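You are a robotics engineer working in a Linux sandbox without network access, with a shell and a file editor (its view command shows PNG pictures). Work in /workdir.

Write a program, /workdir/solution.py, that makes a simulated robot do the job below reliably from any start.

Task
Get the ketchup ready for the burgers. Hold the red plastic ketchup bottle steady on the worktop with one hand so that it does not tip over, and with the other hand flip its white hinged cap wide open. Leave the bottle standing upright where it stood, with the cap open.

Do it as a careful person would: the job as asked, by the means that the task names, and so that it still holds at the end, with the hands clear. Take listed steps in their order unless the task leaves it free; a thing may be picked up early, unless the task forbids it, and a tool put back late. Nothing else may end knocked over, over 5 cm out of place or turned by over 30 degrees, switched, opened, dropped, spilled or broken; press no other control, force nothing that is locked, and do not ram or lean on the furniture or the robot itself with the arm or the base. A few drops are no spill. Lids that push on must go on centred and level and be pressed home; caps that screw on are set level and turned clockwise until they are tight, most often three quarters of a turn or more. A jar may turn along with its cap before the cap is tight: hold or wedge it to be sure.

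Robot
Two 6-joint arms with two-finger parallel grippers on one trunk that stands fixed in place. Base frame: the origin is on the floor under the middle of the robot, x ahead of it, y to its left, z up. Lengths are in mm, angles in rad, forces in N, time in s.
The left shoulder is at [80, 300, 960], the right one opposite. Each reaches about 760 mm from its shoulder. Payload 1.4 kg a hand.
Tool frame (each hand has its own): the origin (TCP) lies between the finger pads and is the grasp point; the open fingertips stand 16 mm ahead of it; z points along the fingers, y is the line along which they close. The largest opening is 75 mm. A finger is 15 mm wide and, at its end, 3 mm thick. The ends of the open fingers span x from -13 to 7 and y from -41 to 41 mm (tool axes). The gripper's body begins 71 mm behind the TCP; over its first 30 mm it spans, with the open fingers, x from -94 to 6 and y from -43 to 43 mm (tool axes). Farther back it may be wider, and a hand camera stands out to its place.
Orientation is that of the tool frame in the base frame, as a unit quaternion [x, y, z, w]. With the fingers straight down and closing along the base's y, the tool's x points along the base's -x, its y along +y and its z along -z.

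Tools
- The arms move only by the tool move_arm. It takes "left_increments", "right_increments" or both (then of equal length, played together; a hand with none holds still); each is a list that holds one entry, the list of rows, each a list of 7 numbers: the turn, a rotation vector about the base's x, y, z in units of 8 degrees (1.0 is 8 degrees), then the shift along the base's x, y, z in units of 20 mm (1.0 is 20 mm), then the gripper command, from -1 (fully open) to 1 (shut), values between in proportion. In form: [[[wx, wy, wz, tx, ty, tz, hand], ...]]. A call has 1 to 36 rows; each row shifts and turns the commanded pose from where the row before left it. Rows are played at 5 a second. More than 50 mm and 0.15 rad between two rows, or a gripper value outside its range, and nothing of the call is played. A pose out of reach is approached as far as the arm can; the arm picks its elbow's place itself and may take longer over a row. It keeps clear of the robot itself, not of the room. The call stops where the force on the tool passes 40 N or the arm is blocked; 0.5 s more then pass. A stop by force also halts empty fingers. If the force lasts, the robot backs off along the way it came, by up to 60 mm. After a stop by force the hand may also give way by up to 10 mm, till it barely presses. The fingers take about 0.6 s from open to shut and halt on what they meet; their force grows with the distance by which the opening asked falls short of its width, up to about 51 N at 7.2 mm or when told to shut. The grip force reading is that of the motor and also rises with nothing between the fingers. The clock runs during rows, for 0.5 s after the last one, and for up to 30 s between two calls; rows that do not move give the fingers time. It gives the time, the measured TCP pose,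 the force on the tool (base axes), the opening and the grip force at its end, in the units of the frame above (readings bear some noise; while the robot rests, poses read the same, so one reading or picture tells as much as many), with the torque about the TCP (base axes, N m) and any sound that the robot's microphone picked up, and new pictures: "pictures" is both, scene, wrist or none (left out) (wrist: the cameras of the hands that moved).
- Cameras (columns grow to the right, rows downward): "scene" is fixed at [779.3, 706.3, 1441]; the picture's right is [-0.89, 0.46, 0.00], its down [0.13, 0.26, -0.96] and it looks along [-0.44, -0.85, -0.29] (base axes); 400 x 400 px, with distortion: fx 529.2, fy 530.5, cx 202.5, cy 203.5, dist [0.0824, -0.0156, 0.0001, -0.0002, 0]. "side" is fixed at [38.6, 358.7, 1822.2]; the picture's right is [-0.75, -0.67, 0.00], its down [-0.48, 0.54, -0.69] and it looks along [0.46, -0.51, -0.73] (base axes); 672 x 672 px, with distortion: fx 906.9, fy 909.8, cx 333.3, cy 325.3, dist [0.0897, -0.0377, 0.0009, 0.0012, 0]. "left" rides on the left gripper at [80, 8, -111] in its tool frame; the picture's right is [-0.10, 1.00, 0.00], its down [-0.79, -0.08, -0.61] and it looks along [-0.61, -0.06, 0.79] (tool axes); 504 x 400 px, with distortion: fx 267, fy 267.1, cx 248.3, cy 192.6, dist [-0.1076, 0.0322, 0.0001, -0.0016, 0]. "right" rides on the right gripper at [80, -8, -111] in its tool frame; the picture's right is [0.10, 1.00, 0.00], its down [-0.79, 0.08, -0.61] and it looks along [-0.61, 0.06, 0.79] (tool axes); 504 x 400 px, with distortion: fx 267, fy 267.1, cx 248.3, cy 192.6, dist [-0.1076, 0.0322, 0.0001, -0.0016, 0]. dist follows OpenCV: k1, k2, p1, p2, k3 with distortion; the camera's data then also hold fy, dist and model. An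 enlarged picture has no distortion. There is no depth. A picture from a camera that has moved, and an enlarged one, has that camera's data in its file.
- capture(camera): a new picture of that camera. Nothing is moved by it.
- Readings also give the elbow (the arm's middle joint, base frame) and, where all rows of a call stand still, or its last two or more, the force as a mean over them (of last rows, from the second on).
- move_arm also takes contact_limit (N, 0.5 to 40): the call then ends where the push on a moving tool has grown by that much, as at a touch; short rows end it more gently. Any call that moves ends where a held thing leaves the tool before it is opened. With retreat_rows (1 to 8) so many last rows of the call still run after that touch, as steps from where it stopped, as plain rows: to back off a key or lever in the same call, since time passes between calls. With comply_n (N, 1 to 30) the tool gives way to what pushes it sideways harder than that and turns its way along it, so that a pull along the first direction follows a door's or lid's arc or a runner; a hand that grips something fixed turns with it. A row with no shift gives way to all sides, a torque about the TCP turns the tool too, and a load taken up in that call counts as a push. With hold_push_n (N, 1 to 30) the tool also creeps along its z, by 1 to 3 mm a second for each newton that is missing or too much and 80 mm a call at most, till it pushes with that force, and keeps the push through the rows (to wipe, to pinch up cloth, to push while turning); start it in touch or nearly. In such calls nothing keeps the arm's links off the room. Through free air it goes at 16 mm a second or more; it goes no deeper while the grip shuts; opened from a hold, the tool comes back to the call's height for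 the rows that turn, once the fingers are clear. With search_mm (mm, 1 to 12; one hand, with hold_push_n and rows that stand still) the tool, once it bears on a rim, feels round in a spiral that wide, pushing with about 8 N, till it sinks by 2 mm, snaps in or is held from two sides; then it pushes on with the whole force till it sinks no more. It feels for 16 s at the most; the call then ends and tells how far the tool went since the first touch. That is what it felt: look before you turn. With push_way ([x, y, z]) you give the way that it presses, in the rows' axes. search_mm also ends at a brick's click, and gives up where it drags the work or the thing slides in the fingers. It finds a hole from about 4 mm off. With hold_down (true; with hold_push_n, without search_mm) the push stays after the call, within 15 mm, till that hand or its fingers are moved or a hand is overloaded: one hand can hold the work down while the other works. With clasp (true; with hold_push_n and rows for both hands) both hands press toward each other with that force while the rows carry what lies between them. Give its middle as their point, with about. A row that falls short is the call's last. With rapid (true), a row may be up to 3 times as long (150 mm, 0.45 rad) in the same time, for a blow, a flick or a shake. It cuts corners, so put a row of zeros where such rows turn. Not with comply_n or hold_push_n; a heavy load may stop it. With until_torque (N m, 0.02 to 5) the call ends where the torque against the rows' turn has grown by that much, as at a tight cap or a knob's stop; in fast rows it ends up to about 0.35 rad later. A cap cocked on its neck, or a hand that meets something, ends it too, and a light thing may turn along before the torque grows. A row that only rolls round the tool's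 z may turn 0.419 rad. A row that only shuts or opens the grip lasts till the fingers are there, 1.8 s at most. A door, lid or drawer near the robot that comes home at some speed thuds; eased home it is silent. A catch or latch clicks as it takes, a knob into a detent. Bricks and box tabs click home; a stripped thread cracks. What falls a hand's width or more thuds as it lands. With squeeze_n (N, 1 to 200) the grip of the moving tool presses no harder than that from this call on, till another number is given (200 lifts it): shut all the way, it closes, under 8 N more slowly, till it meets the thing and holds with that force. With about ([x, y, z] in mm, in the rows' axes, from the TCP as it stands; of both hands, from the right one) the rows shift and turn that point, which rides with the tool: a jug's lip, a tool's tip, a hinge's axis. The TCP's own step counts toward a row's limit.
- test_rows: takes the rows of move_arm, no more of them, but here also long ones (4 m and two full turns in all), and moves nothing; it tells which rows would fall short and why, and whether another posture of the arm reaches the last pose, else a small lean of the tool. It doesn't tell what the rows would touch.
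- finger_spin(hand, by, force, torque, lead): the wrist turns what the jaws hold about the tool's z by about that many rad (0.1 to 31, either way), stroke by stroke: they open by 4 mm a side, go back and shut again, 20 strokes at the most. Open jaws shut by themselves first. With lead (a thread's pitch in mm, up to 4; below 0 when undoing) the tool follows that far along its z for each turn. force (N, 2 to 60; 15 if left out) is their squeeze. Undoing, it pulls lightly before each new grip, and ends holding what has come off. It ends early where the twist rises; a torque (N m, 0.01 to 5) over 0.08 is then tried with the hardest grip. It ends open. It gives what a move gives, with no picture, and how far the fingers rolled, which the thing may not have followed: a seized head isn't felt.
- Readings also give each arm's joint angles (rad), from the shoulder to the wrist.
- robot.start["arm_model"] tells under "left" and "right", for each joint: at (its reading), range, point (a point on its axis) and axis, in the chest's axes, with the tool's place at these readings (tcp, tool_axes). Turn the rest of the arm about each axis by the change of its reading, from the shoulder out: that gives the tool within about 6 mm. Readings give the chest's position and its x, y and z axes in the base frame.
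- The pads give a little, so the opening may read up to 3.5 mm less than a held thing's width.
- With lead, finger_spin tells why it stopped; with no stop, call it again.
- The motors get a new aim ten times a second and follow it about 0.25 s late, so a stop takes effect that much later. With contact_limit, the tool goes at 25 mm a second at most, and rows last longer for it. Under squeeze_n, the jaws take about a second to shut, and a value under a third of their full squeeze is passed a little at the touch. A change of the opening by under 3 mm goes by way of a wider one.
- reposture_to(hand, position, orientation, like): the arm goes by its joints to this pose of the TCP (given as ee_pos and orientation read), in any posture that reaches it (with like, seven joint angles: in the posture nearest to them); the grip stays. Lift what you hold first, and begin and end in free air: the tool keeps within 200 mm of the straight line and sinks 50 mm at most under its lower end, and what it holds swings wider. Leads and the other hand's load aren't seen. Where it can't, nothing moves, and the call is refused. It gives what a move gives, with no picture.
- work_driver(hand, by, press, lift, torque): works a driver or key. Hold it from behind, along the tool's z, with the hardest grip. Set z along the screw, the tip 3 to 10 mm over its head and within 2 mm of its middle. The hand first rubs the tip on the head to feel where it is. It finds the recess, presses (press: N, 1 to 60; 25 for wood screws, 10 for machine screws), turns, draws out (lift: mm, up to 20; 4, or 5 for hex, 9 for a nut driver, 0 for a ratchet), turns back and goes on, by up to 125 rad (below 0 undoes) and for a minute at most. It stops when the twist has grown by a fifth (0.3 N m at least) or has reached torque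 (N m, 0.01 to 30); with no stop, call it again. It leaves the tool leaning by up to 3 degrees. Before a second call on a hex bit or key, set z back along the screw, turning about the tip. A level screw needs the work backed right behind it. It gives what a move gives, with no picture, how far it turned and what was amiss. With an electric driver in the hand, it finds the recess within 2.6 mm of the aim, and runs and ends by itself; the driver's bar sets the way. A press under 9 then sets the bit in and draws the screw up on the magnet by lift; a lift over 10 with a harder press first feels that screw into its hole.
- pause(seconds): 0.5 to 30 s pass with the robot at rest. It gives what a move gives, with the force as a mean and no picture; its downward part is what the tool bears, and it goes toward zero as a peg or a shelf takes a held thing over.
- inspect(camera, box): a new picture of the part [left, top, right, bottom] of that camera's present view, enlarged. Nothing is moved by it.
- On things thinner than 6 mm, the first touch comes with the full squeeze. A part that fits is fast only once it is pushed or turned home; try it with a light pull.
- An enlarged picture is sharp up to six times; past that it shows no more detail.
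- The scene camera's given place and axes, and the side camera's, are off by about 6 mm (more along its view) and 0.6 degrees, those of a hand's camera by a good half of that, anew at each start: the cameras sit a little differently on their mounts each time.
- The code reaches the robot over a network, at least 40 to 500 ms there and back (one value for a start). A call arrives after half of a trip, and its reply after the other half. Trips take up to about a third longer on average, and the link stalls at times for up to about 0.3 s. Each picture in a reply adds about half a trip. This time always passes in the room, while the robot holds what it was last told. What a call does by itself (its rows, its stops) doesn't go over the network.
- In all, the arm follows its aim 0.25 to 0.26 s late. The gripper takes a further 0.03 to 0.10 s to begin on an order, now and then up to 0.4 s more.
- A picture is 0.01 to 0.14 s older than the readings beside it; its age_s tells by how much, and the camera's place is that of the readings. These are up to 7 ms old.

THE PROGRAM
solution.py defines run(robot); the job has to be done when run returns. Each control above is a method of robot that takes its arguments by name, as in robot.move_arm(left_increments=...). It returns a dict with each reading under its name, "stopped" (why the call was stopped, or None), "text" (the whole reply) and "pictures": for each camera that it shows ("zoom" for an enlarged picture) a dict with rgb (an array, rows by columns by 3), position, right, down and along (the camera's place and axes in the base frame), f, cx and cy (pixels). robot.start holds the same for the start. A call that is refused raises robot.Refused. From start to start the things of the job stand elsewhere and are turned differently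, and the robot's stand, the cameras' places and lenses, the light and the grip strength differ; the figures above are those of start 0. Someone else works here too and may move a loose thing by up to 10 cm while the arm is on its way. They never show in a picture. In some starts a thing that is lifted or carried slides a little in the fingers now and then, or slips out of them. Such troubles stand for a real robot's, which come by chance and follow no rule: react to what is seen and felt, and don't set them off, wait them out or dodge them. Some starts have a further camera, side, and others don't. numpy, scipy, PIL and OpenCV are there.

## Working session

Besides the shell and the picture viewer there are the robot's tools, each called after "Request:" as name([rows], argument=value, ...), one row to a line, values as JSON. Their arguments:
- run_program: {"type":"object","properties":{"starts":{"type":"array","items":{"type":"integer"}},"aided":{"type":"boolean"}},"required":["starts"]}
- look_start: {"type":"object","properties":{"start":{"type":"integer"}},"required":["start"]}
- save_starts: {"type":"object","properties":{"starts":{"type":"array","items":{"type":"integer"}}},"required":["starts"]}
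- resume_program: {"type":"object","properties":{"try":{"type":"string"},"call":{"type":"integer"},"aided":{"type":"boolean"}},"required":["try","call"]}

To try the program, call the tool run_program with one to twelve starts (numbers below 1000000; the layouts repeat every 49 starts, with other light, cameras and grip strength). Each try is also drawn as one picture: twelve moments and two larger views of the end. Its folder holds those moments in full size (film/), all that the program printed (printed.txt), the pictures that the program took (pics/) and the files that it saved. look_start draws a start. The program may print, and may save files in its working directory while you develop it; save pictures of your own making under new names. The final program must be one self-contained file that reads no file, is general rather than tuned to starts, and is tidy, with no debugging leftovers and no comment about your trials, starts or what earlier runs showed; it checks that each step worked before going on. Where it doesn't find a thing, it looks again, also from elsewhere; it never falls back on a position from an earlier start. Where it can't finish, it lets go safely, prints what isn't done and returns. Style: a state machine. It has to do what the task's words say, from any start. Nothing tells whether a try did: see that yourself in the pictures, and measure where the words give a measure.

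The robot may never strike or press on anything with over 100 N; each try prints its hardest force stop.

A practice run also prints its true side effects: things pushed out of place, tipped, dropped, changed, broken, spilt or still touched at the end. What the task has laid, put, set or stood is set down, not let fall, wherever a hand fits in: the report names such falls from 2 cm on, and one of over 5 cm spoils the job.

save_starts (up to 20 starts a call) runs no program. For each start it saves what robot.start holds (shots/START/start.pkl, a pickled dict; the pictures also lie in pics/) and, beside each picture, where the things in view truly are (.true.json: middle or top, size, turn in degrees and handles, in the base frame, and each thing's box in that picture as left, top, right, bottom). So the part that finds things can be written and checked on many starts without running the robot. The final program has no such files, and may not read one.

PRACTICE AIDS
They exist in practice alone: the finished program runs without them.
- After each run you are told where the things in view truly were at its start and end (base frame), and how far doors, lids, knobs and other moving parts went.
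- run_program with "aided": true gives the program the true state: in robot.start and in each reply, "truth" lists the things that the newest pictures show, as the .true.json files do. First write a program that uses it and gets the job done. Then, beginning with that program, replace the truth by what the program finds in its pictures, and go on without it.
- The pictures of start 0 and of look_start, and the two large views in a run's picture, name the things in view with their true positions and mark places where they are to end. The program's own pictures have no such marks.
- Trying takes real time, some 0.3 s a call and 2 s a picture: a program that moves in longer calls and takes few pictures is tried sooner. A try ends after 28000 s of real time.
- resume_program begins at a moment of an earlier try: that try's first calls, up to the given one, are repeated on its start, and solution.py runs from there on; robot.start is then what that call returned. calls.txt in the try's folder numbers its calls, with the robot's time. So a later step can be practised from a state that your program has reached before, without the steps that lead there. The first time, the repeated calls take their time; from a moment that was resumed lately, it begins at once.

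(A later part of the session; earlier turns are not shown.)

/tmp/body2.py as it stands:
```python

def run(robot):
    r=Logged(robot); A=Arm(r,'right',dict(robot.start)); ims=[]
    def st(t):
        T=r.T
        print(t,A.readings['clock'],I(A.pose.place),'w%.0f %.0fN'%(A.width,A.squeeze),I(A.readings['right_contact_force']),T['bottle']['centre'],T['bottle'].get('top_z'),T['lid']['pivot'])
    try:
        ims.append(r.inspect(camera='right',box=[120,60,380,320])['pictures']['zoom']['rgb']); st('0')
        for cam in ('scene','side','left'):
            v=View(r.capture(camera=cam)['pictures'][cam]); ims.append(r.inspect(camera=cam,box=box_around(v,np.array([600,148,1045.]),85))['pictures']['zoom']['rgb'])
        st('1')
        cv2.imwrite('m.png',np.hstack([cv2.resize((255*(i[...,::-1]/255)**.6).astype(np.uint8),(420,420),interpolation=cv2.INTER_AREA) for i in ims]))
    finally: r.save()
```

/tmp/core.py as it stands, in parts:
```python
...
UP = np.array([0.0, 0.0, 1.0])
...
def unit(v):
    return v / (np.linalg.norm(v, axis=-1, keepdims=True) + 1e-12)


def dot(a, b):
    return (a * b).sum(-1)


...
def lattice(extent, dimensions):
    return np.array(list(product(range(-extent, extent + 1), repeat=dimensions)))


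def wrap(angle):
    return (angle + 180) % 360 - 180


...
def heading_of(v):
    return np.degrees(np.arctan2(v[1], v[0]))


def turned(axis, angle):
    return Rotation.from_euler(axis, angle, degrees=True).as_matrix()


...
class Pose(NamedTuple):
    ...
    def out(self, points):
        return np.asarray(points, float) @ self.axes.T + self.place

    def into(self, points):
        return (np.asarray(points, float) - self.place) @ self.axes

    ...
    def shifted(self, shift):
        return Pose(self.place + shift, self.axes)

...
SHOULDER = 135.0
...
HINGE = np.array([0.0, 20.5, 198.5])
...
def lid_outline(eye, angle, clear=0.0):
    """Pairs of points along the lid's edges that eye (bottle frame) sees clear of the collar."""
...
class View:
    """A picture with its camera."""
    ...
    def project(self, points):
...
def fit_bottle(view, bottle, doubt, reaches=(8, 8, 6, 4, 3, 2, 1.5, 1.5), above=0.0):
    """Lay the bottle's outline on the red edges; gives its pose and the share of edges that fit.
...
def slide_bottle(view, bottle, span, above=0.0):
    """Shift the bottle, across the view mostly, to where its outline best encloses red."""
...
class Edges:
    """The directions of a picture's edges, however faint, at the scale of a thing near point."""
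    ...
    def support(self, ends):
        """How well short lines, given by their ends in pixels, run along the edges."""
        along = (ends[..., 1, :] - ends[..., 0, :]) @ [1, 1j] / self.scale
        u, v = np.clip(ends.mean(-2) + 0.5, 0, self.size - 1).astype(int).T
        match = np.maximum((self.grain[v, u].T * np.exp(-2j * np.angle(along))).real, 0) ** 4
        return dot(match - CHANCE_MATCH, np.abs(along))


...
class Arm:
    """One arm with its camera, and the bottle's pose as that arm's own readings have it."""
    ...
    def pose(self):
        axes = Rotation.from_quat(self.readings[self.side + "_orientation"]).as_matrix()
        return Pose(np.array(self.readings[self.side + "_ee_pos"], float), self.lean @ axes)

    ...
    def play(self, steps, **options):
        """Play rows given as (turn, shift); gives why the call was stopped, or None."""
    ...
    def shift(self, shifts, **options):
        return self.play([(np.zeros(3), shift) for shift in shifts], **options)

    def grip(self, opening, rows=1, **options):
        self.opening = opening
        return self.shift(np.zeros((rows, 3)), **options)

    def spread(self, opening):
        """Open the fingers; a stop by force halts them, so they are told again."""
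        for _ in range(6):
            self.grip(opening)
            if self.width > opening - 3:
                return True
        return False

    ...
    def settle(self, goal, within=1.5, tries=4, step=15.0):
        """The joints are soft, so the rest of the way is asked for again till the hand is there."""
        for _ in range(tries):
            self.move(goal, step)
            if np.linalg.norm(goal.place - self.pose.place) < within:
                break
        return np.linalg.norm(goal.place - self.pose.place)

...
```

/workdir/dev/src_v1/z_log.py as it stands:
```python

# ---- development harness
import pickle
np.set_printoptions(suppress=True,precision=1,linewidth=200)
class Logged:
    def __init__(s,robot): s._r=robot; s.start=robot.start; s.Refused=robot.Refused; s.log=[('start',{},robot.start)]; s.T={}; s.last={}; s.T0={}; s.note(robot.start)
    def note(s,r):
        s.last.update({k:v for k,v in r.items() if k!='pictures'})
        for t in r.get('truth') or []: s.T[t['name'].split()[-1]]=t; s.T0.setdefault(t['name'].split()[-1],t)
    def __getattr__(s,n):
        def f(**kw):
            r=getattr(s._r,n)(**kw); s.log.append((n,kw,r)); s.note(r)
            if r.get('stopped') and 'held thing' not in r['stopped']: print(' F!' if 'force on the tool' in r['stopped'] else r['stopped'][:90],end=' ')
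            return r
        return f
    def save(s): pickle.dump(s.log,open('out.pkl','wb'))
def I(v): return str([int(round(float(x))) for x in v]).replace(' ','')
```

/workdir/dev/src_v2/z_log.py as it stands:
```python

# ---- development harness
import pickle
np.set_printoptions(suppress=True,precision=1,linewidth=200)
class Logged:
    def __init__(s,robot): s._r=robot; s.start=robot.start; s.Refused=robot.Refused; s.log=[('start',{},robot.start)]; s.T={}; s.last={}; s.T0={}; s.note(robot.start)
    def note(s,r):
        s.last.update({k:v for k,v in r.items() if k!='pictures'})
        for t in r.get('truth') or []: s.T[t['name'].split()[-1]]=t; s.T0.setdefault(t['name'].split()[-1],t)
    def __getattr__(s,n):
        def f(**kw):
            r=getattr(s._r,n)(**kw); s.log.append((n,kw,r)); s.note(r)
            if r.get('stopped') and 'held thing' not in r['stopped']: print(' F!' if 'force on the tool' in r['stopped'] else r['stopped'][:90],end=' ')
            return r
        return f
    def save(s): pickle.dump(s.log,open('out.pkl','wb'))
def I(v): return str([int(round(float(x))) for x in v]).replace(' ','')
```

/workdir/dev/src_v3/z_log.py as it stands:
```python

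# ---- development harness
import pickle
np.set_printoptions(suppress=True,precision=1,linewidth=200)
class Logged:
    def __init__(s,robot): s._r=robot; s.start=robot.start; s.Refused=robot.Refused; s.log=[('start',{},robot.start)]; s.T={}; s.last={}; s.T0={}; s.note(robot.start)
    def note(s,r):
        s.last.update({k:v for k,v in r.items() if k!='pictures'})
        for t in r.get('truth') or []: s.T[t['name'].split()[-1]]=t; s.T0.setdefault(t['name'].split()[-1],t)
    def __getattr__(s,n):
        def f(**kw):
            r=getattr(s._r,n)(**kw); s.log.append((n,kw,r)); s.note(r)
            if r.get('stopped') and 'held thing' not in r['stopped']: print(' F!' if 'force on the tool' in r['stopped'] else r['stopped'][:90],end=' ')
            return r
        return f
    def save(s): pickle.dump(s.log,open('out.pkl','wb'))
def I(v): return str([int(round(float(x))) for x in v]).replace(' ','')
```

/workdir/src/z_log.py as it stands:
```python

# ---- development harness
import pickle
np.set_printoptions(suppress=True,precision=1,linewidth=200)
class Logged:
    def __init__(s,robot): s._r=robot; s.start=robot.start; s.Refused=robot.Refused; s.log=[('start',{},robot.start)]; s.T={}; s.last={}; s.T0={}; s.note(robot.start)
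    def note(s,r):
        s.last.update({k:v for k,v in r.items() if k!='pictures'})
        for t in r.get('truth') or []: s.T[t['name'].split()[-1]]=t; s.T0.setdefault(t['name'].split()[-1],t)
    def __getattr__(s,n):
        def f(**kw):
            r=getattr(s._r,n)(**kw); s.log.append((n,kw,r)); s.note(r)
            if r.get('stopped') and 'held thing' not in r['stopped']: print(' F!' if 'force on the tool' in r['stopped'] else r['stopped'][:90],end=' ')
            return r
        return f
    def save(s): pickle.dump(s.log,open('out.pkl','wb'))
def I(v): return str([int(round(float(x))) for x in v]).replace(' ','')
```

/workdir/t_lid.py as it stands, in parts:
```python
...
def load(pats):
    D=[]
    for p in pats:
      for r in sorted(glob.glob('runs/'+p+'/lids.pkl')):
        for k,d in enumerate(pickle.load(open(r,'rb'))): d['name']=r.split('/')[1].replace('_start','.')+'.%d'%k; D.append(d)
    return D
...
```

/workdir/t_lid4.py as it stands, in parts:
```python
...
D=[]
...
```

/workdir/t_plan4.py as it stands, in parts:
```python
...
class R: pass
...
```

View /tmp/a.png

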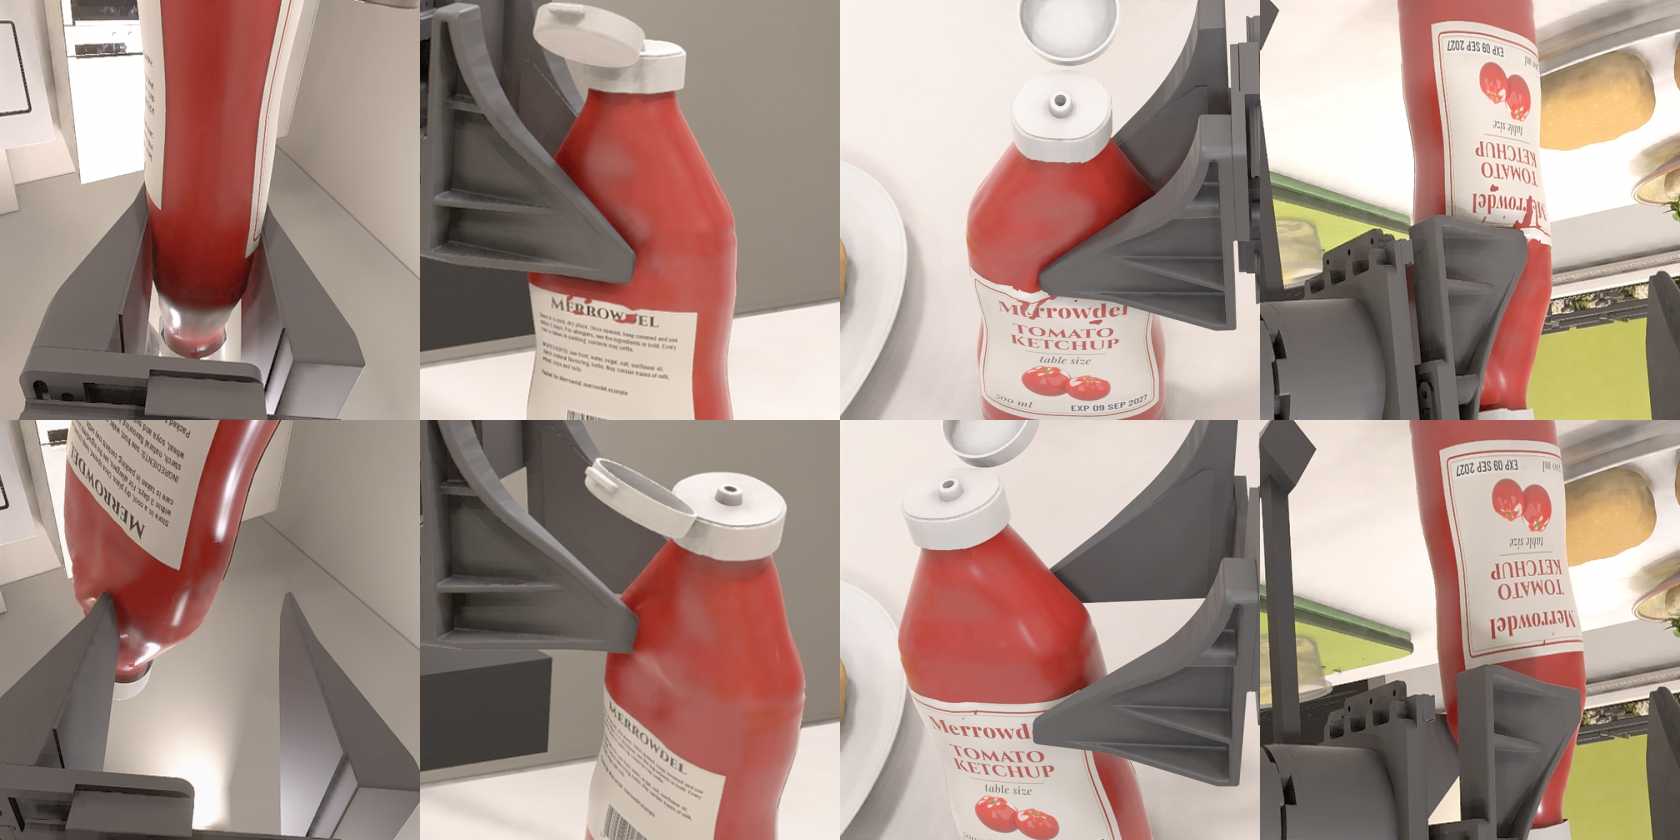

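```bash
cd /workdir; cat > /tmp/body3.py <<'E'

def run(robot):
    r=Logged(robot); A=Arm(r,'right',dict(robot.start)); rng=np.random.default_rng()
    def B():
        T=r.T; x=-np.array(T['lid']['axis']); c=np.array(T['bottle']['centre']); return Pose(c*[1,1,0]+1010*UP,turned('z',heading_of(x))),c
    b0,_=B(); rel=Pose(b0.into(A.pose.place)-3*UP,b0.axes.T@A.pose.axes); home=A.pose
    def release():
        for o,n in STEPS: A.grip(o,n)
    try:
        for k in range(N):
            b,c=B(); h=A.pose
            release(); b1,c1=B()
            off=b1.into(A.pose.place)-rel.place; yaw=wrap(b1.yaw-b.yaw); kick=np.linalg.norm(c1-c)>14 or abs(yaw)>10
            print('%d'%off[1]+(' KICK%s,%d'%(I(c1-c),yaw) if kick else ''),end=' ')
            if kick: r.pause(seconds=2); b1,c1=B()
            if c1[2]<1000: print('fell',k); break
            A.settle(Pose(b1.out(rel.place),home.axes),3,3)
            A.grip(40,3,squeeze_n=25)
            if np.linalg.norm(A.pose.place-home.place)>15: A.shift([8*UP]*2+[(home.place-A.pose.place)*[1,1,0]/3]*3+[-8*UP]*2)
            A.shift([-3*UP]+[rng.choice([-1,1])*rng.uniform(8,16)/2*b.axes[:,1]]*2)
    finally: r.log=[]; r.save()
E
(cat /tmp/core.py src/z_log.py /tmp/body3.py; echo "N=60; STEPS=((56,2),(62,2),(75,1))") > solution.py
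```

```text
(no output)
```

Request:
resume_program(try="077_start6073", call=90, aided=true)

```text
start 6073: the program ran to its end; ended at 127 s after 4 calls; force stops 1, the hardest at 40 N; side effects: ketchup tipped; ketchup was pushed out of place; picture: runs/084_start6073/film.png
truly, at the start (base frame, mm): tomato ketchup bottle middle [599.0, 156.0, 1008.0], turned -146.0 degrees; tomato ketchup bottle flip lid middle [599.0, 156.0, 1110.0], turned to -0.0 degrees (shut 0.0, open 150.0); kitchen roll middle [528.0, -417.0, 1025.0], turned -60.0 degrees; dish brush middle [500.0, -625.0, 930.0], turned -78.0 degrees
truly, at the end (base frame, mm): tomato ketchup bottle middle [634.0, 129.0, 935.0]; tomato ketchup bottle flip lid middle [637.0, 18.0, 968.0], turned to 125.4 degrees (shut 0.0, open 150.0); bun top middle [813.0, 179.0, 932.0]; serving platter middle [812.0, 236.0, 920.0], turned -83.0 degrees; bun top middle [803.0, 290.0, 931.0]; tongs middle [718.0, 566.0, 925.0], turned 92.0 degrees
truly, parts that move: tomato ketchup bottle flip lid turns from 0 (shut) to 150 (open) degrees: -0 at the start, -0 to 150 on the way, 125.4 at the end
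 F! 15 KICK[32,-16,-75],153 fell 0
```

```bash
cd /workdir; (cat /tmp/core.py src/z_log.py /tmp/body3.py; echo "N=60; STEPS=((75,1),)") > solution.py
```

```text
(no output)
```

Request:
resume_program(try="077_start6073", call=90, aided=true)

```text
start 6073: the program ran to its end; ended at 716 s after 351 calls; force stops 0; side effects: ketchup is still touched; picture: runs/085_start6073/film.png
truly, at the start (base frame, mm): tomato ketchup bottle middle [599.0, 156.0, 1008.0], turned -146.0 degrees; tomato ketchup bottle flip lid middle [599.0, 156.0, 1110.0], turned to -0.0 degrees (shut 0.0, open 150.0); kitchen roll middle [528.0, -417.0, 1025.0], turned -60.0 degrees; dish brush middle [500.0, -625.0, 930.0], turned -78.0 degrees
truly, at the end (base frame, mm): tomato ketchup bottle middle [595.0, 154.0, 1009.0]; tomato ketchup bottle flip lid middle [615.0, 117.0, 1112.0], turned to 150.0 degrees (shut 0.0, open 150.0); bun top middle [781.0, 169.0, 931.0]; serving platter middle [782.0, 225.0, 920.0], turned -90.0 degrees; bun top middle [781.0, 282.0, 931.0]; tongs middle [718.0, 566.0, 925.0], turned 92.0 degrees
truly, parts that move: tomato ketchup bottle flip lid turns from 0 (shut) to 150 (open) degrees: -0 at the start, -0 to 150 on the way, 150 at the end
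-10 6 5 5 1 0 1 -4 -7 -4 3 -11 -5 6 -7 8 -7 0 0 -6 0 -5 8 3 9 3 -10 4 3 -8 0 0 2 1 -3 -9 2 1 19 5 0 2 3 -2 0 6 5 7 8 1 19 -8 6 18 4 0 3 16 3 0
```

```bash
cd /workdir; sed -i 's/for o,n in STEPS: A.grip(o,n)/for o,n in (STEPS if k else ((75,1),)): A.grip(o,n)/' /tmp/body3.py; (cat /tmp/core.py src/z_log.py /tmp/body3.py; echo "N=50; STEPS=((56,2),(62,2),(75,1))") > solution.py
```

```text
(no output)
```

Request:
resume_program(try="077_start6073", call=90, aided=true)

```text
start 6073: the program ran to its end; ended at 742 s after 382 calls; force stops 0; side effects: ketchup is still touched; picture: runs/086_start6073/film.png
truly, at the start (base frame, mm): tomato ketchup bottle middle [599.0, 156.0, 1008.0], turned -146.0 degrees; tomato ketchup bottle flip lid middle [599.0, 156.0, 1110.0], turned to -0.0 degrees (shut 0.0, open 150.0); kitchen roll middle [528.0, -417.0, 1025.0], turned -60.0 degrees; dish brush middle [500.0, -625.0, 930.0], turned -78.0 degrees
truly, at the end (base frame, mm): tomato ketchup bottle middle [598.0, 157.0, 1009.0]; tomato ketchup bottle flip lid middle [619.0, 121.0, 1112.0], turned to 150.0 degrees (shut 0.0, open 150.0); bun top middle [781.0, 169.0, 931.0]; serving platter middle [782.0, 225.0, 920.0], turned -90.0 degrees; bun top middle [781.0, 282.0, 931.0]; tongs middle [718.0, 566.0, 925.0], turned 92.0 degrees
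truly, parts that move: tomato ketchup bottle flip lid turns from 0 (shut) to 150 (open) degrees: -0 at the start, -0 to 150 on the way, 150 at the end
-10 3 -4 1 -2 -7 4 4 -5 -4 10 5 4 -3 7 -2 5 4 8 4 -8 0 -8 -6 -3 -3 6 -4 0 -6 4 -8 5 0 3 4 4 2 12 4 4 5 -4 6 3 3 2 4 -11 0
```

```bash
cd /workdir; python3 - <<'E'
import json,glob
for f in sorted(glob.glob('runs/077_start6067/pics/*_[lr]*.json'))[4:]:
    d=json.load(open(f)); print(f[-14:-5],d['position'])
E
```

```text
/015_left [246.4, 274.9, 1070.9]
/017_left [367.9, 271.2, 1069.8]
021_right [282.7, -161.8, 1027.7]
023_right [463.7, -59.9, 972.7]
026_right [480.3, -29.8, 945.6]
030_right [502.4, 30.4, 941.4]
/043_left [381.3, 261.1, 1108.5]
/066_left [382.4, 261.4, 1109.8]
/089_left [380.5, 263.6, 1108.4]
/111_left [370.8, 269.6, 1107.2]
/135_left [367.1, 271.9, 1104.5]
/158_left [365.3, 271.0, 1103.7]
/180_left [361.8, 274.6, 1104.7]
/201_left [365.4, 271.3, 1104.2]
/222_left [360.7, 272.5, 1102.8]
229_right [507.2, 33.2, 942.9]
231_right [508.6, 30.8, 941.6]
233_right [510.7, 28.0, 942.3]
```

```bash
cd /workdir; ls runs | grep 4020; cat > /tmp/body4.py <<'E'

def run(robot):
    import time,os
    r=Logged(robot); A=Arm(r,'right',dict(robot.start)); n=int.from_bytes(os.urandom(1))%9
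    def st():
        T=r.T; x=-np.array(T['lid']['axis']); y=unit(np.cross(UP,x)); c=np.array(T['bottle']['centre']); g=c+.25*(T['lid']['pivot']-20*y-c)
        print(I((g-A.pose.place)@A.pose.axes[:,1:]),end=' ')
    for _ in range(n): r.pause(seconds=.5)
    print(n,end=' '); st()
    for o,k in STEPS: A.grip(o,k); st()
    A.shift([-13*A.pose.axes[:,2]*[1,1,0]]*6)
E
(cat /tmp/core.py src/z_log.py /tmp/body4.py; echo "STEPS=((75,1),)") > solution.py
```

```text
055_start4020
056_start4020
057_start4020
058_start4020
059_start4020
060_start4020
067_start4020
```

Request:
resume_program(try="077_start6073", call=90, aided=true)

```text
start 6073: the program ran to its end; ended at 123 s after 2 calls; force stops 0; side effects: none; picture: runs/087_start6073/film.png
truly, at the start (base frame, mm): tomato ketchup bottle middle [599.0, 156.0, 1008.0], turned -146.0 degrees; tomato ketchup bottle flip lid middle [599.0, 156.0, 1110.0], turned to -0.0 degrees (shut 0.0, open 150.0); kitchen roll middle [528.0, -417.0, 1025.0], turned -60.0 degrees; dish brush middle [500.0, -625.0, 930.0], turned -78.0 degrees
truly, at the end (base frame, mm): tomato ketchup bottle middle [609.0, 140.0, 1010.0]; tomato ketchup bottle flip lid middle [623.0, 103.0, 1113.0], turned to 150.0 degrees (shut 0.0, open 150.0); bun top middle [781.0, 169.0, 931.0]; serving platter middle [782.0, 225.0, 920.0], turned -90.0 degrees; bun top middle [781.0, 282.0, 931.0]
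truly, parts that move: tomato ketchup bottle flip lid turns from 0 (shut) to 150 (open) degrees: -0 at the start, -0 to 150 on the way, 150 at the end
0 [-5,8] [-18,13]
```

Request:
resume_program(try="077_start6073", call=90, aided=true)

```text
start 6073: the program ran to its end; ended at 135 s after 10 calls; force stops 0; side effects: none; picture: runs/088_start6073/film.png
truly, at the start (base frame, mm): tomato ketchup bottle middle [599.0, 156.0, 1008.0], turned -146.0 degrees; tomato ketchup bottle flip lid middle [599.0, 156.0, 1110.0], turned to -0.0 degrees (shut 0.0, open 150.0); kitchen roll middle [528.0, -417.0, 1025.0], turned -60.0 degrees; dish brush middle [500.0, -625.0, 930.0], turned -78.0 degrees
truly, at the end (base frame, mm): tomato ketchup bottle middle [605.0, 145.0, 1010.0]; tomato ketchup bottle flip lid middle [624.0, 110.0, 1113.0], turned to 150.0 degrees (shut 0.0, open 150.0); bun top middle [781.0, 169.0, 931.0]; serving platter middle [782.0, 225.0, 920.0], turned -90.0 degrees; bun top middle [781.0, 282.0, 931.0]
truly, parts that move: tomato ketchup bottle flip lid turns from 0 (shut) to 150 (open) degrees: -0 at the start, -0 to 150 on the way, 150 at the end
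8 [-3,7] [-16,11]
```

Request:
resume_program(try="077_start6073", call=90, aided=true)

```text
start 6073: the program ran to its end; ended at 135 s after 10 calls; force stops 0; side effects: none; picture: runs/089_start6073/film.png
truly, at the start (base frame, mm): tomato ketchup bottle middle [599.0, 156.0, 1008.0], turned -146.0 degrees; tomato ketchup bottle flip lid middle [599.0, 156.0, 1110.0], turned to -0.0 degrees (shut 0.0, open 150.0); kitchen roll middle [528.0, -417.0, 1025.0], turned -60.0 degrees; dish brush middle [500.0, -625.0, 930.0], turned -78.0 degrees
truly, at the end (base frame, mm): tomato ketchup bottle middle [605.0, 145.0, 1010.0]; tomato ketchup bottle flip lid middle [624.0, 110.0, 1113.0], turned to 150.0 degrees (shut 0.0, open 150.0); bun top middle [781.0, 169.0, 931.0]; serving platter middle [782.0, 225.0, 920.0], turned -90.0 degrees; bun top middle [781.0, 282.0, 931.0]
truly, parts that move: tomato ketchup bottle flip lid turns from 0 (shut) to 150 (open) degrees: -0 at the start, -0 to 150 on the way, 150 at the end
8 [-3,7] [-16,10]
```

Request:
resume_program(try="077_start6073", call=90, aided=true)

```text
start 6073: the program ran to its end; ended at 130 s after 7 calls; force stops 0; side effects: none; picture: runs/090_start6073/film.png
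truly, at the start (base frame, mm): tomato ketchup bottle middle [599.0, 156.0, 1008.0], turned -146.0 degrees; tomato ketchup bottle flip lid middle [599.0, 156.0, 1110.0], turned to -0.0 degrees (shut 0.0, open 150.0); kitchen roll middle [528.0, -417.0, 1025.0], turned -60.0 degrees; dish brush middle [500.0, -625.0, 930.0], turned -78.0 degrees
truly, at the end (base frame, mm): tomato ketchup bottle middle [606.0, 145.0, 1010.0]; tomato ketchup bottle flip lid middle [625.0, 110.0, 1113.0], turned to 150.0 degrees (shut 0.0, open 150.0); bun top middle [781.0, 169.0, 931.0]; serving platter middle [782.0, 225.0, 920.0], turned -90.0 degrees; bun top middle [781.0, 282.0, 931.0]
truly, parts that move: tomato ketchup bottle flip lid turns from 0 (shut) to 150 (open) degrees: -0 at the start, -0 to 150 on the way, 150 at the end
5 [-5,7] [-14,11]
```

Request:
resume_program(try="077_start6073", call=90, aided=true)

```text
start 6073: the program ran to its end; ended at 133 s after 9 calls; force stops 0; side effects: none; picture: runs/091_start6073/film.png
truly, at the start (base frame, mm): tomato ketchup bottle middle [599.0, 156.0, 1008.0], turned -146.0 degrees; tomato ketchup bottle flip lid middle [599.0, 156.0, 1110.0], turned to -0.0 degrees (shut 0.0, open 150.0); kitchen roll middle [528.0, -417.0, 1025.0], turned -60.0 degrees; dish brush middle [500.0, -625.0, 930.0], turned -78.0 degrees
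truly, at the end (base frame, mm): tomato ketchup bottle middle [605.0, 145.0, 1010.0]; tomato ketchup bottle flip lid middle [624.0, 110.0, 1113.0], turned to 150.0 degrees (shut 0.0, open 150.0); bun top middle [781.0, 169.0, 931.0]; serving platter middle [782.0, 225.0, 920.0], turned -90.0 degrees; bun top middle [781.0, 282.0, 931.0]
truly, parts that move: tomato ketchup bottle flip lid turns from 0 (shut) to 150 (open) degrees: -0 at the start, -0 to 150 on the way, 150 at the end
7 [-3,7] [-15,11]
```

```bash
cd /workdir; sed -i 's/\[600,148,1045.\]),85/[538,142,1060.]),85/' /tmp/body2.py; python3 - <<'E'
s=open('/tmp/body2.py').read()
s=s.replace("    finally: r.save()","""        A.spread(75); st(75)
        for k in range(3): A.shift([-13*A.pose.axes[:,2]*[1,1,0]]*2); st('b')
    finally: r.save()""")
open('/tmp/body2.py','w').write(s)
E
cat /tmp/core.py src/z_log.py /tmp/body2.py > solution.py
```

```text
(no output)
```

Request:
resume_program(try="077_start6067", call=205, aided=true)

```text
start 6067: the program ran to its end; ended at 185 s after 11 calls; force stops 0; side effects: ketchup is still touched; picture: runs/092_start6067/film.png
truly, at the start (base frame, mm): tomato ketchup bottle middle [542.0, 142.0, 1008.0], turned -114.0 degrees; tomato ketchup bottle flip lid middle [542.0, 142.0, 1110.0], turned to -0.0 degrees (shut 0.0, open 150.0); kitchen roll middle [528.0, -417.0, 1025.0], turned -60.0 degrees; dish brush middle [500.0, -625.0, 930.0], turned -78.0 degrees
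truly, at the end (base frame, mm): tomato ketchup bottle middle [505.0, 111.0, 1009.0]; tomato ketchup bottle flip lid middle [504.0, 95.0, 1109.0], turned to -0.0 degrees (shut 0.0, open 150.0); bun top middle [781.0, 169.0, 931.0]; serving platter middle [782.0, 225.0, 920.0], turned -90.0 degrees; bun top middle [781.0, 282.0, 931.0]
truly, parts that move: tomato ketchup bottle flip lid turns from 0 (shut) to 150 (open) degrees: -0 at the start, -0 to 0.2 on the way, -0 at the end
0 180.6 [542,132,1026] w40 23N [-7,2,0] [538.0, 144.0, 1009.0] 1125.0 [554.0, 135.0, 1106.0]
1 180.6 [542,132,1026] w40 23N [-7,2,0] [538.0, 144.0, 1009.0] 1125.0 [554.0, 135.0, 1106.0]
75 182.4 [553,122,1027] w75 2N [-6,0,0] [539.0, 143.0, 1009.0] 1123.0 [556.0, 134.0, 1106.0]
b 183.4 [541,108,1025] w75 3N [3,8,0] [531.0, 139.0, 1009.0] 1123.0 [547.0, 131.0, 1106.0]
b 184.4 [529,83,1024] w75 2N [4,7,0] [518.0, 131.0, 1009.0] 1122.0 [535.0, 132.0, 1106.0]
b 185.3 [522,53,1020] w75 2N [2,5,0] [505.0, 111.0, 1009.0] 1120.0 [516.0, 112.0, 1108.0]
```

View /workdir/runs/092_start6067/m.png

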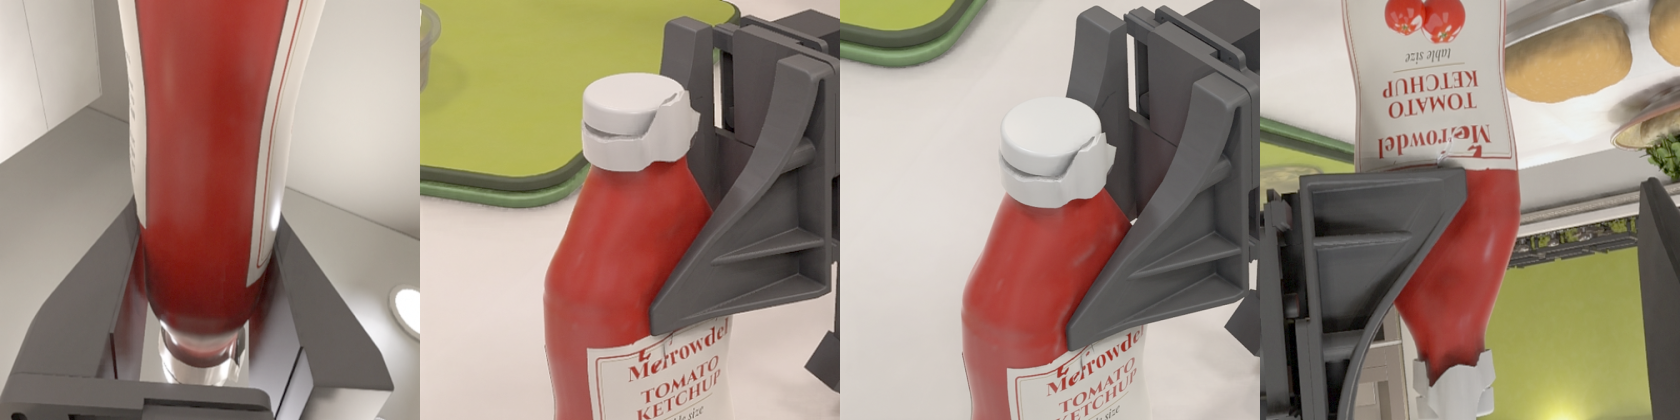

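```bash
cd /workdir; cat > mkfree.sh <<'S'
(cat /tmp/core.py src/z_log.py; cat <<'E'

def run(robot):
    r=Logged(robot); A=Arm(r,'right',dict(robot.start)); P0=A.pose; Z=unit(P0.axes[:,2]*[1,1,0]); Y=P0.axes[:,1]
    def st(t):
        T=r.T; x=-np.array(T['lid']['axis']); y=unit(np.cross(UP,x)); c=np.array(T['bottle']['centre']); g=c+.2*(T['lid']['pivot']-20*y-c)
        print(t,I(P0.into(A.pose.place)),'rel',I((g-A.pose.place)@A.pose.axes[:,1:]),'w%.1f %.1fN'%(A.width,A.squeeze),T['bottle'].get('top_z'),end='; ')
    st('')
E
sed 's/^/    /'; echo "    r.save()") > solution.py
S
bash mkfree.sh <<'E'
A.spread(75); st('open'); r.capture(camera='right')
for k in range(2):
    A.grip(45); A.spread(75); st('regrip')
A.play([(5*Y,-7*UP)]*3); st('down')
A.play([(-5*Y,7*UP)]*3); st('up')
A.shift([-13*Z]*2); st('back')
E
```

```text
(no output)
```

Request:
resume_program(try="077_start6067", call=205, aided=true)

```text
start 6067: the program ran to its end; ended at 191 s after 9 calls; force stops 0; side effects: ketchup is still touched; picture: runs/093_start6067/film.png
truly, at the start (base frame, mm): tomato ketchup bottle middle [542.0, 142.0, 1008.0], turned -114.0 degrees; tomato ketchup bottle flip lid middle [542.0, 142.0, 1110.0], turned to -0.0 degrees (shut 0.0, open 150.0); kitchen roll middle [528.0, -417.0, 1025.0], turned -60.0 degrees; dish brush middle [500.0, -625.0, 930.0], turned -78.0 degrees
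truly, at the end (base frame, mm): tomato ketchup bottle middle [521.0, 143.0, 1009.0]; tomato ketchup bottle flip lid middle [500.0, 140.0, 1108.0], turned to -0.0 degrees (shut 0.0, open 150.0); bun top middle [781.0, 169.0, 931.0]; serving platter middle [782.0, 225.0, 920.0], turned -90.0 degrees; bun top middle [781.0, 282.0, 931.0]
truly, parts that move: tomato ketchup bottle flip lid turns from 0 (shut) to 150 (open) degrees: -0 at the start, -0 to -0 on the way, -0 at the end
 [0,0,0] rel [9,9] w40.6 22.7N 1125.0; open [0,-13,-5] rel [21,13] w75.1 2.1N 1123.0; regrip [0,-11,-4] rel [22,14] w75.1 0.1N 1123.0; regrip [2,-8,-3] rel [23,14] w75.0 2.5N 1119.0; down [2,-4,1] rel [23,14] w75.0 2.5N 1119.0; up [3,-4,-2] rel [23,14] w75.0 2.1N 1119.0; back [5,3,-19] rel [24,19] w75.0 2.6N 1117.0;
```

```bash
cd /workdir; bash mkfree.sh <<'E'
A.spread(75); st('open')
A.shift([-13*Z]*2); st('back')
E
```

```text
(no output)
```

Request:
resume_program(try="077_start6067", call=31, aided=true)

```text
start 6067: the program ran to its end; ended at 35 s after 2 calls; force stops 0; side effects: none; picture: runs/094_start6067/film.png
truly, at the start (base frame, mm): tomato ketchup bottle middle [542.0, 142.0, 1008.0], turned -114.0 degrees; tomato ketchup bottle flip lid middle [542.0, 142.0, 1110.0], turned to -0.0 degrees (shut 0.0, open 150.0); kitchen roll middle [528.0, -417.0, 1025.0], turned -60.0 degrees; dish brush middle [500.0, -625.0, 930.0], turned -78.0 degrees
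truly, at the end (base frame, mm): tomato ketchup bottle middle [535.0, 145.0, 1008.0]; tomato ketchup bottle flip lid middle [527.0, 150.0, 1109.0], turned to 0.3 degrees (shut 0.0, open 150.0); bun top middle [781.0, 169.0, 931.0]; serving platter middle [782.0, 225.0, 920.0], turned -90.0 degrees; bun top middle [781.0, 282.0, 931.0]
truly, parts that move: tomato ketchup bottle flip lid turns from 0 (shut) to 150 (open) degrees: -0 at the start, -0 to 0.3 on the way, 0.3 at the end
 [0,0,0] rel [5,7] w43.2 16.9N 1131.0; open [0,-1,0] rel [8,7] w74.8 0.1N 1120.0; back [9,-3,-24] rel [12,30] w74.8 0.0N 1120.0;
```

Request:
resume_program(try="077_start6067", call=38, aided=true)

```text
start 6067: the program ran to its end; ended at 41 s after 2 calls; force stops 0; side effects: ketchup is still touched; picture: runs/095_start6067/film.png
truly, at the start (base frame, mm): tomato ketchup bottle middle [542.0, 142.0, 1008.0], turned -114.0 degrees; tomato ketchup bottle flip lid middle [542.0, 142.0, 1110.0], turned to -0.0 degrees (shut 0.0, open 150.0); kitchen roll middle [528.0, -417.0, 1025.0], turned -60.0 degrees; dish brush middle [500.0, -625.0, 930.0], turned -78.0 degrees
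truly, at the end (base frame, mm): tomato ketchup bottle middle [535.0, 148.0, 1008.0]; tomato ketchup bottle flip lid middle [529.0, 147.0, 1109.0], turned to 0.2 degrees (shut 0.0, open 150.0); bun top middle [781.0, 169.0, 931.0]; serving platter middle [782.0, 225.0, 920.0], turned -90.0 degrees; bun top middle [781.0, 282.0, 931.0]
truly, parts that move: tomato ketchup bottle flip lid turns from 0 (shut) to 150 (open) degrees: -0 at the start, -0 to 0.2 on the way, 0.2 at the end
 [0,0,0] rel [2,13] w40.4 22.9N 1126.0; open [0,-7,-4] rel [15,18] w74.8 0.1N 1121.0; back [12,-8,-26] rel [15,39] w74.8 0.0N 1124.0;
```

Request:
resume_program(try="077_start6067", call=201, aided=true)

```text
start 6067: the program ran to its end; ended at 179 s after 2 calls; force stops 0; side effects: ketchup is still touched; picture: runs/096_start6067/film.png
truly, at the start (base frame, mm): tomato ketchup bottle middle [542.0, 142.0, 1008.0], turned -114.0 degrees; tomato ketchup bottle flip lid middle [542.0, 142.0, 1110.0], turned to -0.0 degrees (shut 0.0, open 150.0); kitchen roll middle [528.0, -417.0, 1025.0], turned -60.0 degrees; dish brush middle [500.0, -625.0, 930.0], turned -78.0 degrees
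truly, at the end (base frame, mm): tomato ketchup bottle middle [532.0, 145.0, 1009.0]; tomato ketchup bottle flip lid middle [524.0, 144.0, 1109.0], turned to -0.0 degrees (shut 0.0, open 150.0); bun top middle [781.0, 169.0, 931.0]; serving platter middle [782.0, 225.0, 920.0], turned -90.0 degrees; bun top middle [781.0, 282.0, 931.0]
truly, parts that move: tomato ketchup bottle flip lid turns from 0 (shut) to 150 (open) degrees: -0 at the start, -0 to -0 on the way, -0 at the end
 [0,0,0] rel [7,8] w40.4 23.1N 1124.0; open [2,-11,-3] rel [20,9] w74.5 1.4N 1122.0; back [7,-10,-26] rel [22,28] w74.6 1.2N 1121.0;
```

```bash
cd /workdir; python3 - <<'E'
import pickle,glob,numpy as np
# hand drift and grip force when the holder opens, all logged runs
for f in sorted(glob.glob('runs/0[567]*/out.pkl')):
    try: L=pickle.load(open(f,'rb'))
    except Exception: continue
    sd=None
    for i,(n,kw,r) in enumerate(L):
        if kw.get('squeeze_n')==25: sd='left' if 'left_increments' in kw else 'right'
        if sd and sd+'_increments' in kw:
            if r[sd+'_grip_width']<46: p=np.array(r[sd+'_ee_pos'])
            elif r[sd+'_grip_width']>72:
                from scipy.spatial.transform import Rotation as R
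                y=R.from_quat(r[sd+'_orientation']).as_matrix()[:,1]
                d=(r[sd+'_ee_pos']-p)@y; g=r[sd+'_grasp_force']
                print((f[5:-8]+':' if abs(d)>6 or g>.5 else '')+'%d/%.1f'%(d,g),end=' '); sd=None
E
```

```text
0/0.1 1/0.1 0/0.1 0/0.1 0/0.2 4/0.1 4/0.1 0/0.1 3/0.0 0/0.0 0/0.0 -1/0.1 2/0.1 0/0.1 0/0.0 -1/0.0 2/0.1 0/0.2 0/0.0 0/0.0 -1/0.1 0/0.1 3/0.0 3/0.0 -1/0.0 1/0.1 1/0.0 -1/0.0 0/0.0 0/0.1 0/0.1 0/0.1 -3/0.2 -1/0.1 0/0.1 0/0.0 3/0.1 0/0.1 -2/0.1 -1/0.1 0/0.1 1/0.1 1/0.0 0/0.0 067_start4031:10/0.1 -1/0.1 -2/0.1 0/0.1 -4/0.1 -2/0.1 -3/0.0 1/0.0 0/0.2 067_start4129:9/0.0 -1/0.0 0/0.1 2/0.1 069_start4178:7/0.0 -4/0.1 0/0.2 1/0.0 -2/0.1 3/0.0 -4/0.1 2/0.1 0/0.0 0/0.1 2/0.1 2/0.0 -2/0.1 5/0.0 -1/0.0 -2/0.1 0/0.1 -1/0.0 3/0.1 0/0.1 -2/0.2 0/0.1 4/0.2 -2/0.1 0/0.1 4/0.1 0/0.0 4/0.0 
```

Request:
resume_program(try="077_start6067", call=198, aided=true)

```text
start 6067: the program ran to its end; ended at 176 s after 2 calls; force stops 0; side effects: ketchup is still touched; picture: runs/097_start6067/film.png
truly, at the start (base frame, mm): tomato ketchup bottle middle [542.0, 142.0, 1008.0], turned -114.0 degrees; tomato ketchup bottle flip lid middle [542.0, 142.0, 1110.0], turned to -0.0 degrees (shut 0.0, open 150.0); kitchen roll middle [528.0, -417.0, 1025.0], turned -60.0 degrees; dish brush middle [500.0, -625.0, 930.0], turned -78.0 degrees
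truly, at the end (base frame, mm): tomato ketchup bottle middle [536.0, 145.0, 1009.0]; tomato ketchup bottle flip lid middle [530.0, 141.0, 1109.0], turned to -0.0 degrees (shut 0.0, open 150.0); bun top middle [781.0, 169.0, 931.0]; serving platter middle [782.0, 225.0, 920.0], turned -90.0 degrees; bun top middle [781.0, 282.0, 931.0]
truly, parts that move: tomato ketchup bottle flip lid turns from 0 (shut) to 150 (open) degrees: -0 at the start, -0 to -0 on the way, -0 at the end
 [0,0,0] rel [3,14] w40.6 22.7N 1125.0; open [-1,-9,-5] rel [16,17] w74.5 1.3N 1121.0; back [8,-8,-23] rel [16,34] w74.5 0.9N 1122.0;
```

```bash
cd /workdir; bash mkfree.sh <<'E'
A.spread(75); st('open')
A.shift([8*Z]*2); st('fwd'); A.shift([-8*Z]*2); st('bk')
A.shift([8*UP]*3); st('lift'); r.pause(seconds=3); st('hang'); A.shift([-8*UP]*3); st('set')
for k in range(2):
    A.play([(0*UP,s*25*Z) for s in (-1,1,-1,1,-1,1)]); st('shake')
A.play([(s*8*UP,0*UP) for s in (-1,-1,1,1,1,1,-1,-1)]); st('yaw')
A.grip(30); A.spread(75); st('hard')
A.shift([-12*UP]*3); st('press'); A.shift([-12*Z]*2); st('pressback'); A.shift([12*UP]*3); st('up')
A.shift([-13*Z]*2); st('back')
E
```

```text
(no output)
```

Request:
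resume_program(try="077_start6067", call=205, aided=true)

```text
start 6067: the program ran to its end; ended at 203 s after 15 calls; force stops 0; side effects: ketchup is still touched; picture: runs/098_start6067/film.png
truly, at the start (base frame, mm): tomato ketchup bottle middle [542.0, 142.0, 1008.0], turned -114.0 degrees; tomato ketchup bottle flip lid middle [542.0, 142.0, 1110.0], turned to -0.0 degrees (shut 0.0, open 150.0); kitchen roll middle [528.0, -417.0, 1025.0], turned -60.0 degrees; dish brush middle [500.0, -625.0, 930.0], turned -78.0 degrees
truly, at the end (base frame, mm): tomato ketchup bottle middle [514.0, 133.0, 1009.0]; tomato ketchup bottle flip lid middle [515.0, 129.0, 1110.0], turned to -0.0 degrees (shut 0.0, open 150.0); bun top middle [781.0, 169.0, 931.0]; serving platter middle [782.0, 225.0, 920.0], turned -90.0 degrees; bun top middle [781.0, 282.0, 931.0]
truly, parts that move: tomato ketchup bottle flip lid turns from 0 (shut) to 150 (open) degrees: -0 at the start, -0 to -0 on the way, -0 at the end
 [0,0,0] rel [9,9] w40.6 22.7N 1125.0; open [0,-13,-5] rel [21,13] w75.1 2.1N 1123.0; fwd [0,-15,6] rel [21,9] w75.1 2.2N 1124.0; bk [0,-13,0] rel [22,11] w74.6 1.7N 1124.0; lift [-1,-12,-4] rel [22,13] w74.6 1.7N 1124.0; hang [-1,-12,-4] rel [21,13] w74.6 1.7N 1124.0; set [-1,-13,-4] rel [21,14] w74.6 1.4N 1124.0; shake [1,-13,-10] rel [21,23] w74.9 1.6N 1124.0; shake [0,-13,-9] rel [21,22] w74.9 2.3N 1124.0; yaw [1,-10,-4] rel [22,20] w75.0 2.6N 1124.0; hard [2,-5,-3] rel [23,19] w75.4 0.2N 1121.0; press [3,-6,-2] rel [22,20] w75.4 0.0N 1123.0; pressback [-1,-5,-17] rel [23,27] w75.4 0.4N 1123.0; up [-1,-5,-21] rel [25,27] w75.4 0.2N 1123.0; back [-2,-5,-48] rel [31,39] w75.4 0.2N 1123.0;
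```

```bash
cd /workdir; cat > t_6067.py <<'E'
import sys,json,glob,pickle; sys.path.insert(0,'/tmp')
from core import *
ims=[];D=[]
for f in sorted(glob.glob('runs/077_start6067/pics/*_zoom.png'))[2:]:
    d=json.load(open(f[:-3]+'json')); d['rgb']=cv2.imread(f)[...,::-1]; v=View(d)
    b=Pose(np.array([537,147,910.]),turned('z',274)); doubt=(5,3,1)
    g=slide_bottle(v,b,24,SHOULDER); g=fit_bottle(v,g,doubt,above=SHOULDER)[0]; g,sh=fit_bottle(v,g,doubt,(4,3,2,1.5,1.5),SHOULDER)
    b=b.shifted(g.out(181*UP)-b.out(181*UP)); D.append(dict(view=d,bottle=tuple(b),angle=0,heading=0))
    edges, shifts = Edges(v, b.out(HINGE)), lattice(6, 2)
    def score(angle, clear):
        ends = v.project(b.out(lid_outline(b.into(v.eye), angle, clear)))
        s = edges.support(ends + edges.scale * shifts[:, None, None])- 0.3 * dot(shifts, shifts)
        return s.max(),ends+edges.scale*shifts[s.argmax()]
    S={a:score(a,4) for a in range(0,151,3)}; best=max(range(33,151,3),key=lambda a:S[a][0])
    print(f[-12:-9],'%.2f'%sh,[int(S[a][0]) for a in range(0,151,15)],best,int(S[best][0]))
    im=np.ascontiguousarray(v.rgb[...,::-1])
    for a,c in ((0,(0,255,0)),(best,(255,255,0))):
        for p,q in S[a][1]: cv2.line(im,tuple(p.astype(int)),tuple(q.astype(int)),c,1)
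    ims.append(cv2.resize(im,(500,500),interpolation=cv2.INTER_AREA))
cv2.imwrite('/tmp/a.png',np.hstack([ims[0],ims[3],ims[-1]])); pickle.dump(D,open('runs/077_start6067/lids.pkl','wb'))
E
python3 t_6067.py; cat t_lid4.py; ls runs/*/lids.pkl | wc -l
```

```text
044 0.36 [14, 0, -7, 0, 3, 8, 5, 0, -7, -5, -5] 75 8
067 0.42 [11, -5, -8, 0, 4, 6, 7, 3, -3, -7, -7] 78 11
090 0.40 [12, -5, -8, 0, 4, 6, 4, 3, -5, -9, -2] 72 9
112 0.45 [5, -8, -11, -2, 3, 5, 9, 2, 0, -9, 0] 87 10
136 0.47 [11, -10, -12, -1, 2, 8, 3, 3, -2, -12, -1] 96 8
159 0.45 [8, -8, -7, 0, 4, 9, 10, 5, 0, -15, -1] 78 11
181 0.43 [7, -8, -12, -6, 3, 6, 11, 9, -2, -10, 4] 99 13
202 0.43 [8, -11, -12, -3, 4, 8, 12, 9, 0, -13, -1] 90 12
223 0.45 [5, -4, -8, -2, 2, 12, 9, 7, -3, -17, 1] 78 14
import sys,glob,pickle,time; sys.path.insert(0,'/tmp')
from core import *
from multiprocessing import Pool
D=[]
for p in sys.argv[1].split(','):
    for r in sorted(glob.glob('runs/'+p+'/lids.pkl')):
        for k,d in enumerate(pickle.load(open(r,'rb'))):
            d['name']=r.split('/')[1].replace('_start','.')+'.%d'%k
            if d['angle']>-.5: D.append(d)
def one(i): d=D[i]; return measure_lid(View(d['view']),Pose(*d['bottle']),range(0,121) if d['angle']<100 else range(32,151))
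with Pool() as p: e=np.array(p.map(one,range(len(D))))
a=np.array([d['angle'] for d in D]); err=e-a
print(len(D),'shut',np.bincount(e[a<3]//3),'wide',dict(zip(*[x.tolist() for x in np.unique(e[a>149],return_counts=True)])))
print('near',[(int(x),int(y)) for x,y in sorted(zip(a,e)) if 110<x<=149])
print('bad',[(D[i]['name'],int(a[i]),int(e[i])) for i in np.nonzero(abs(err)>11)[0]])
186
```

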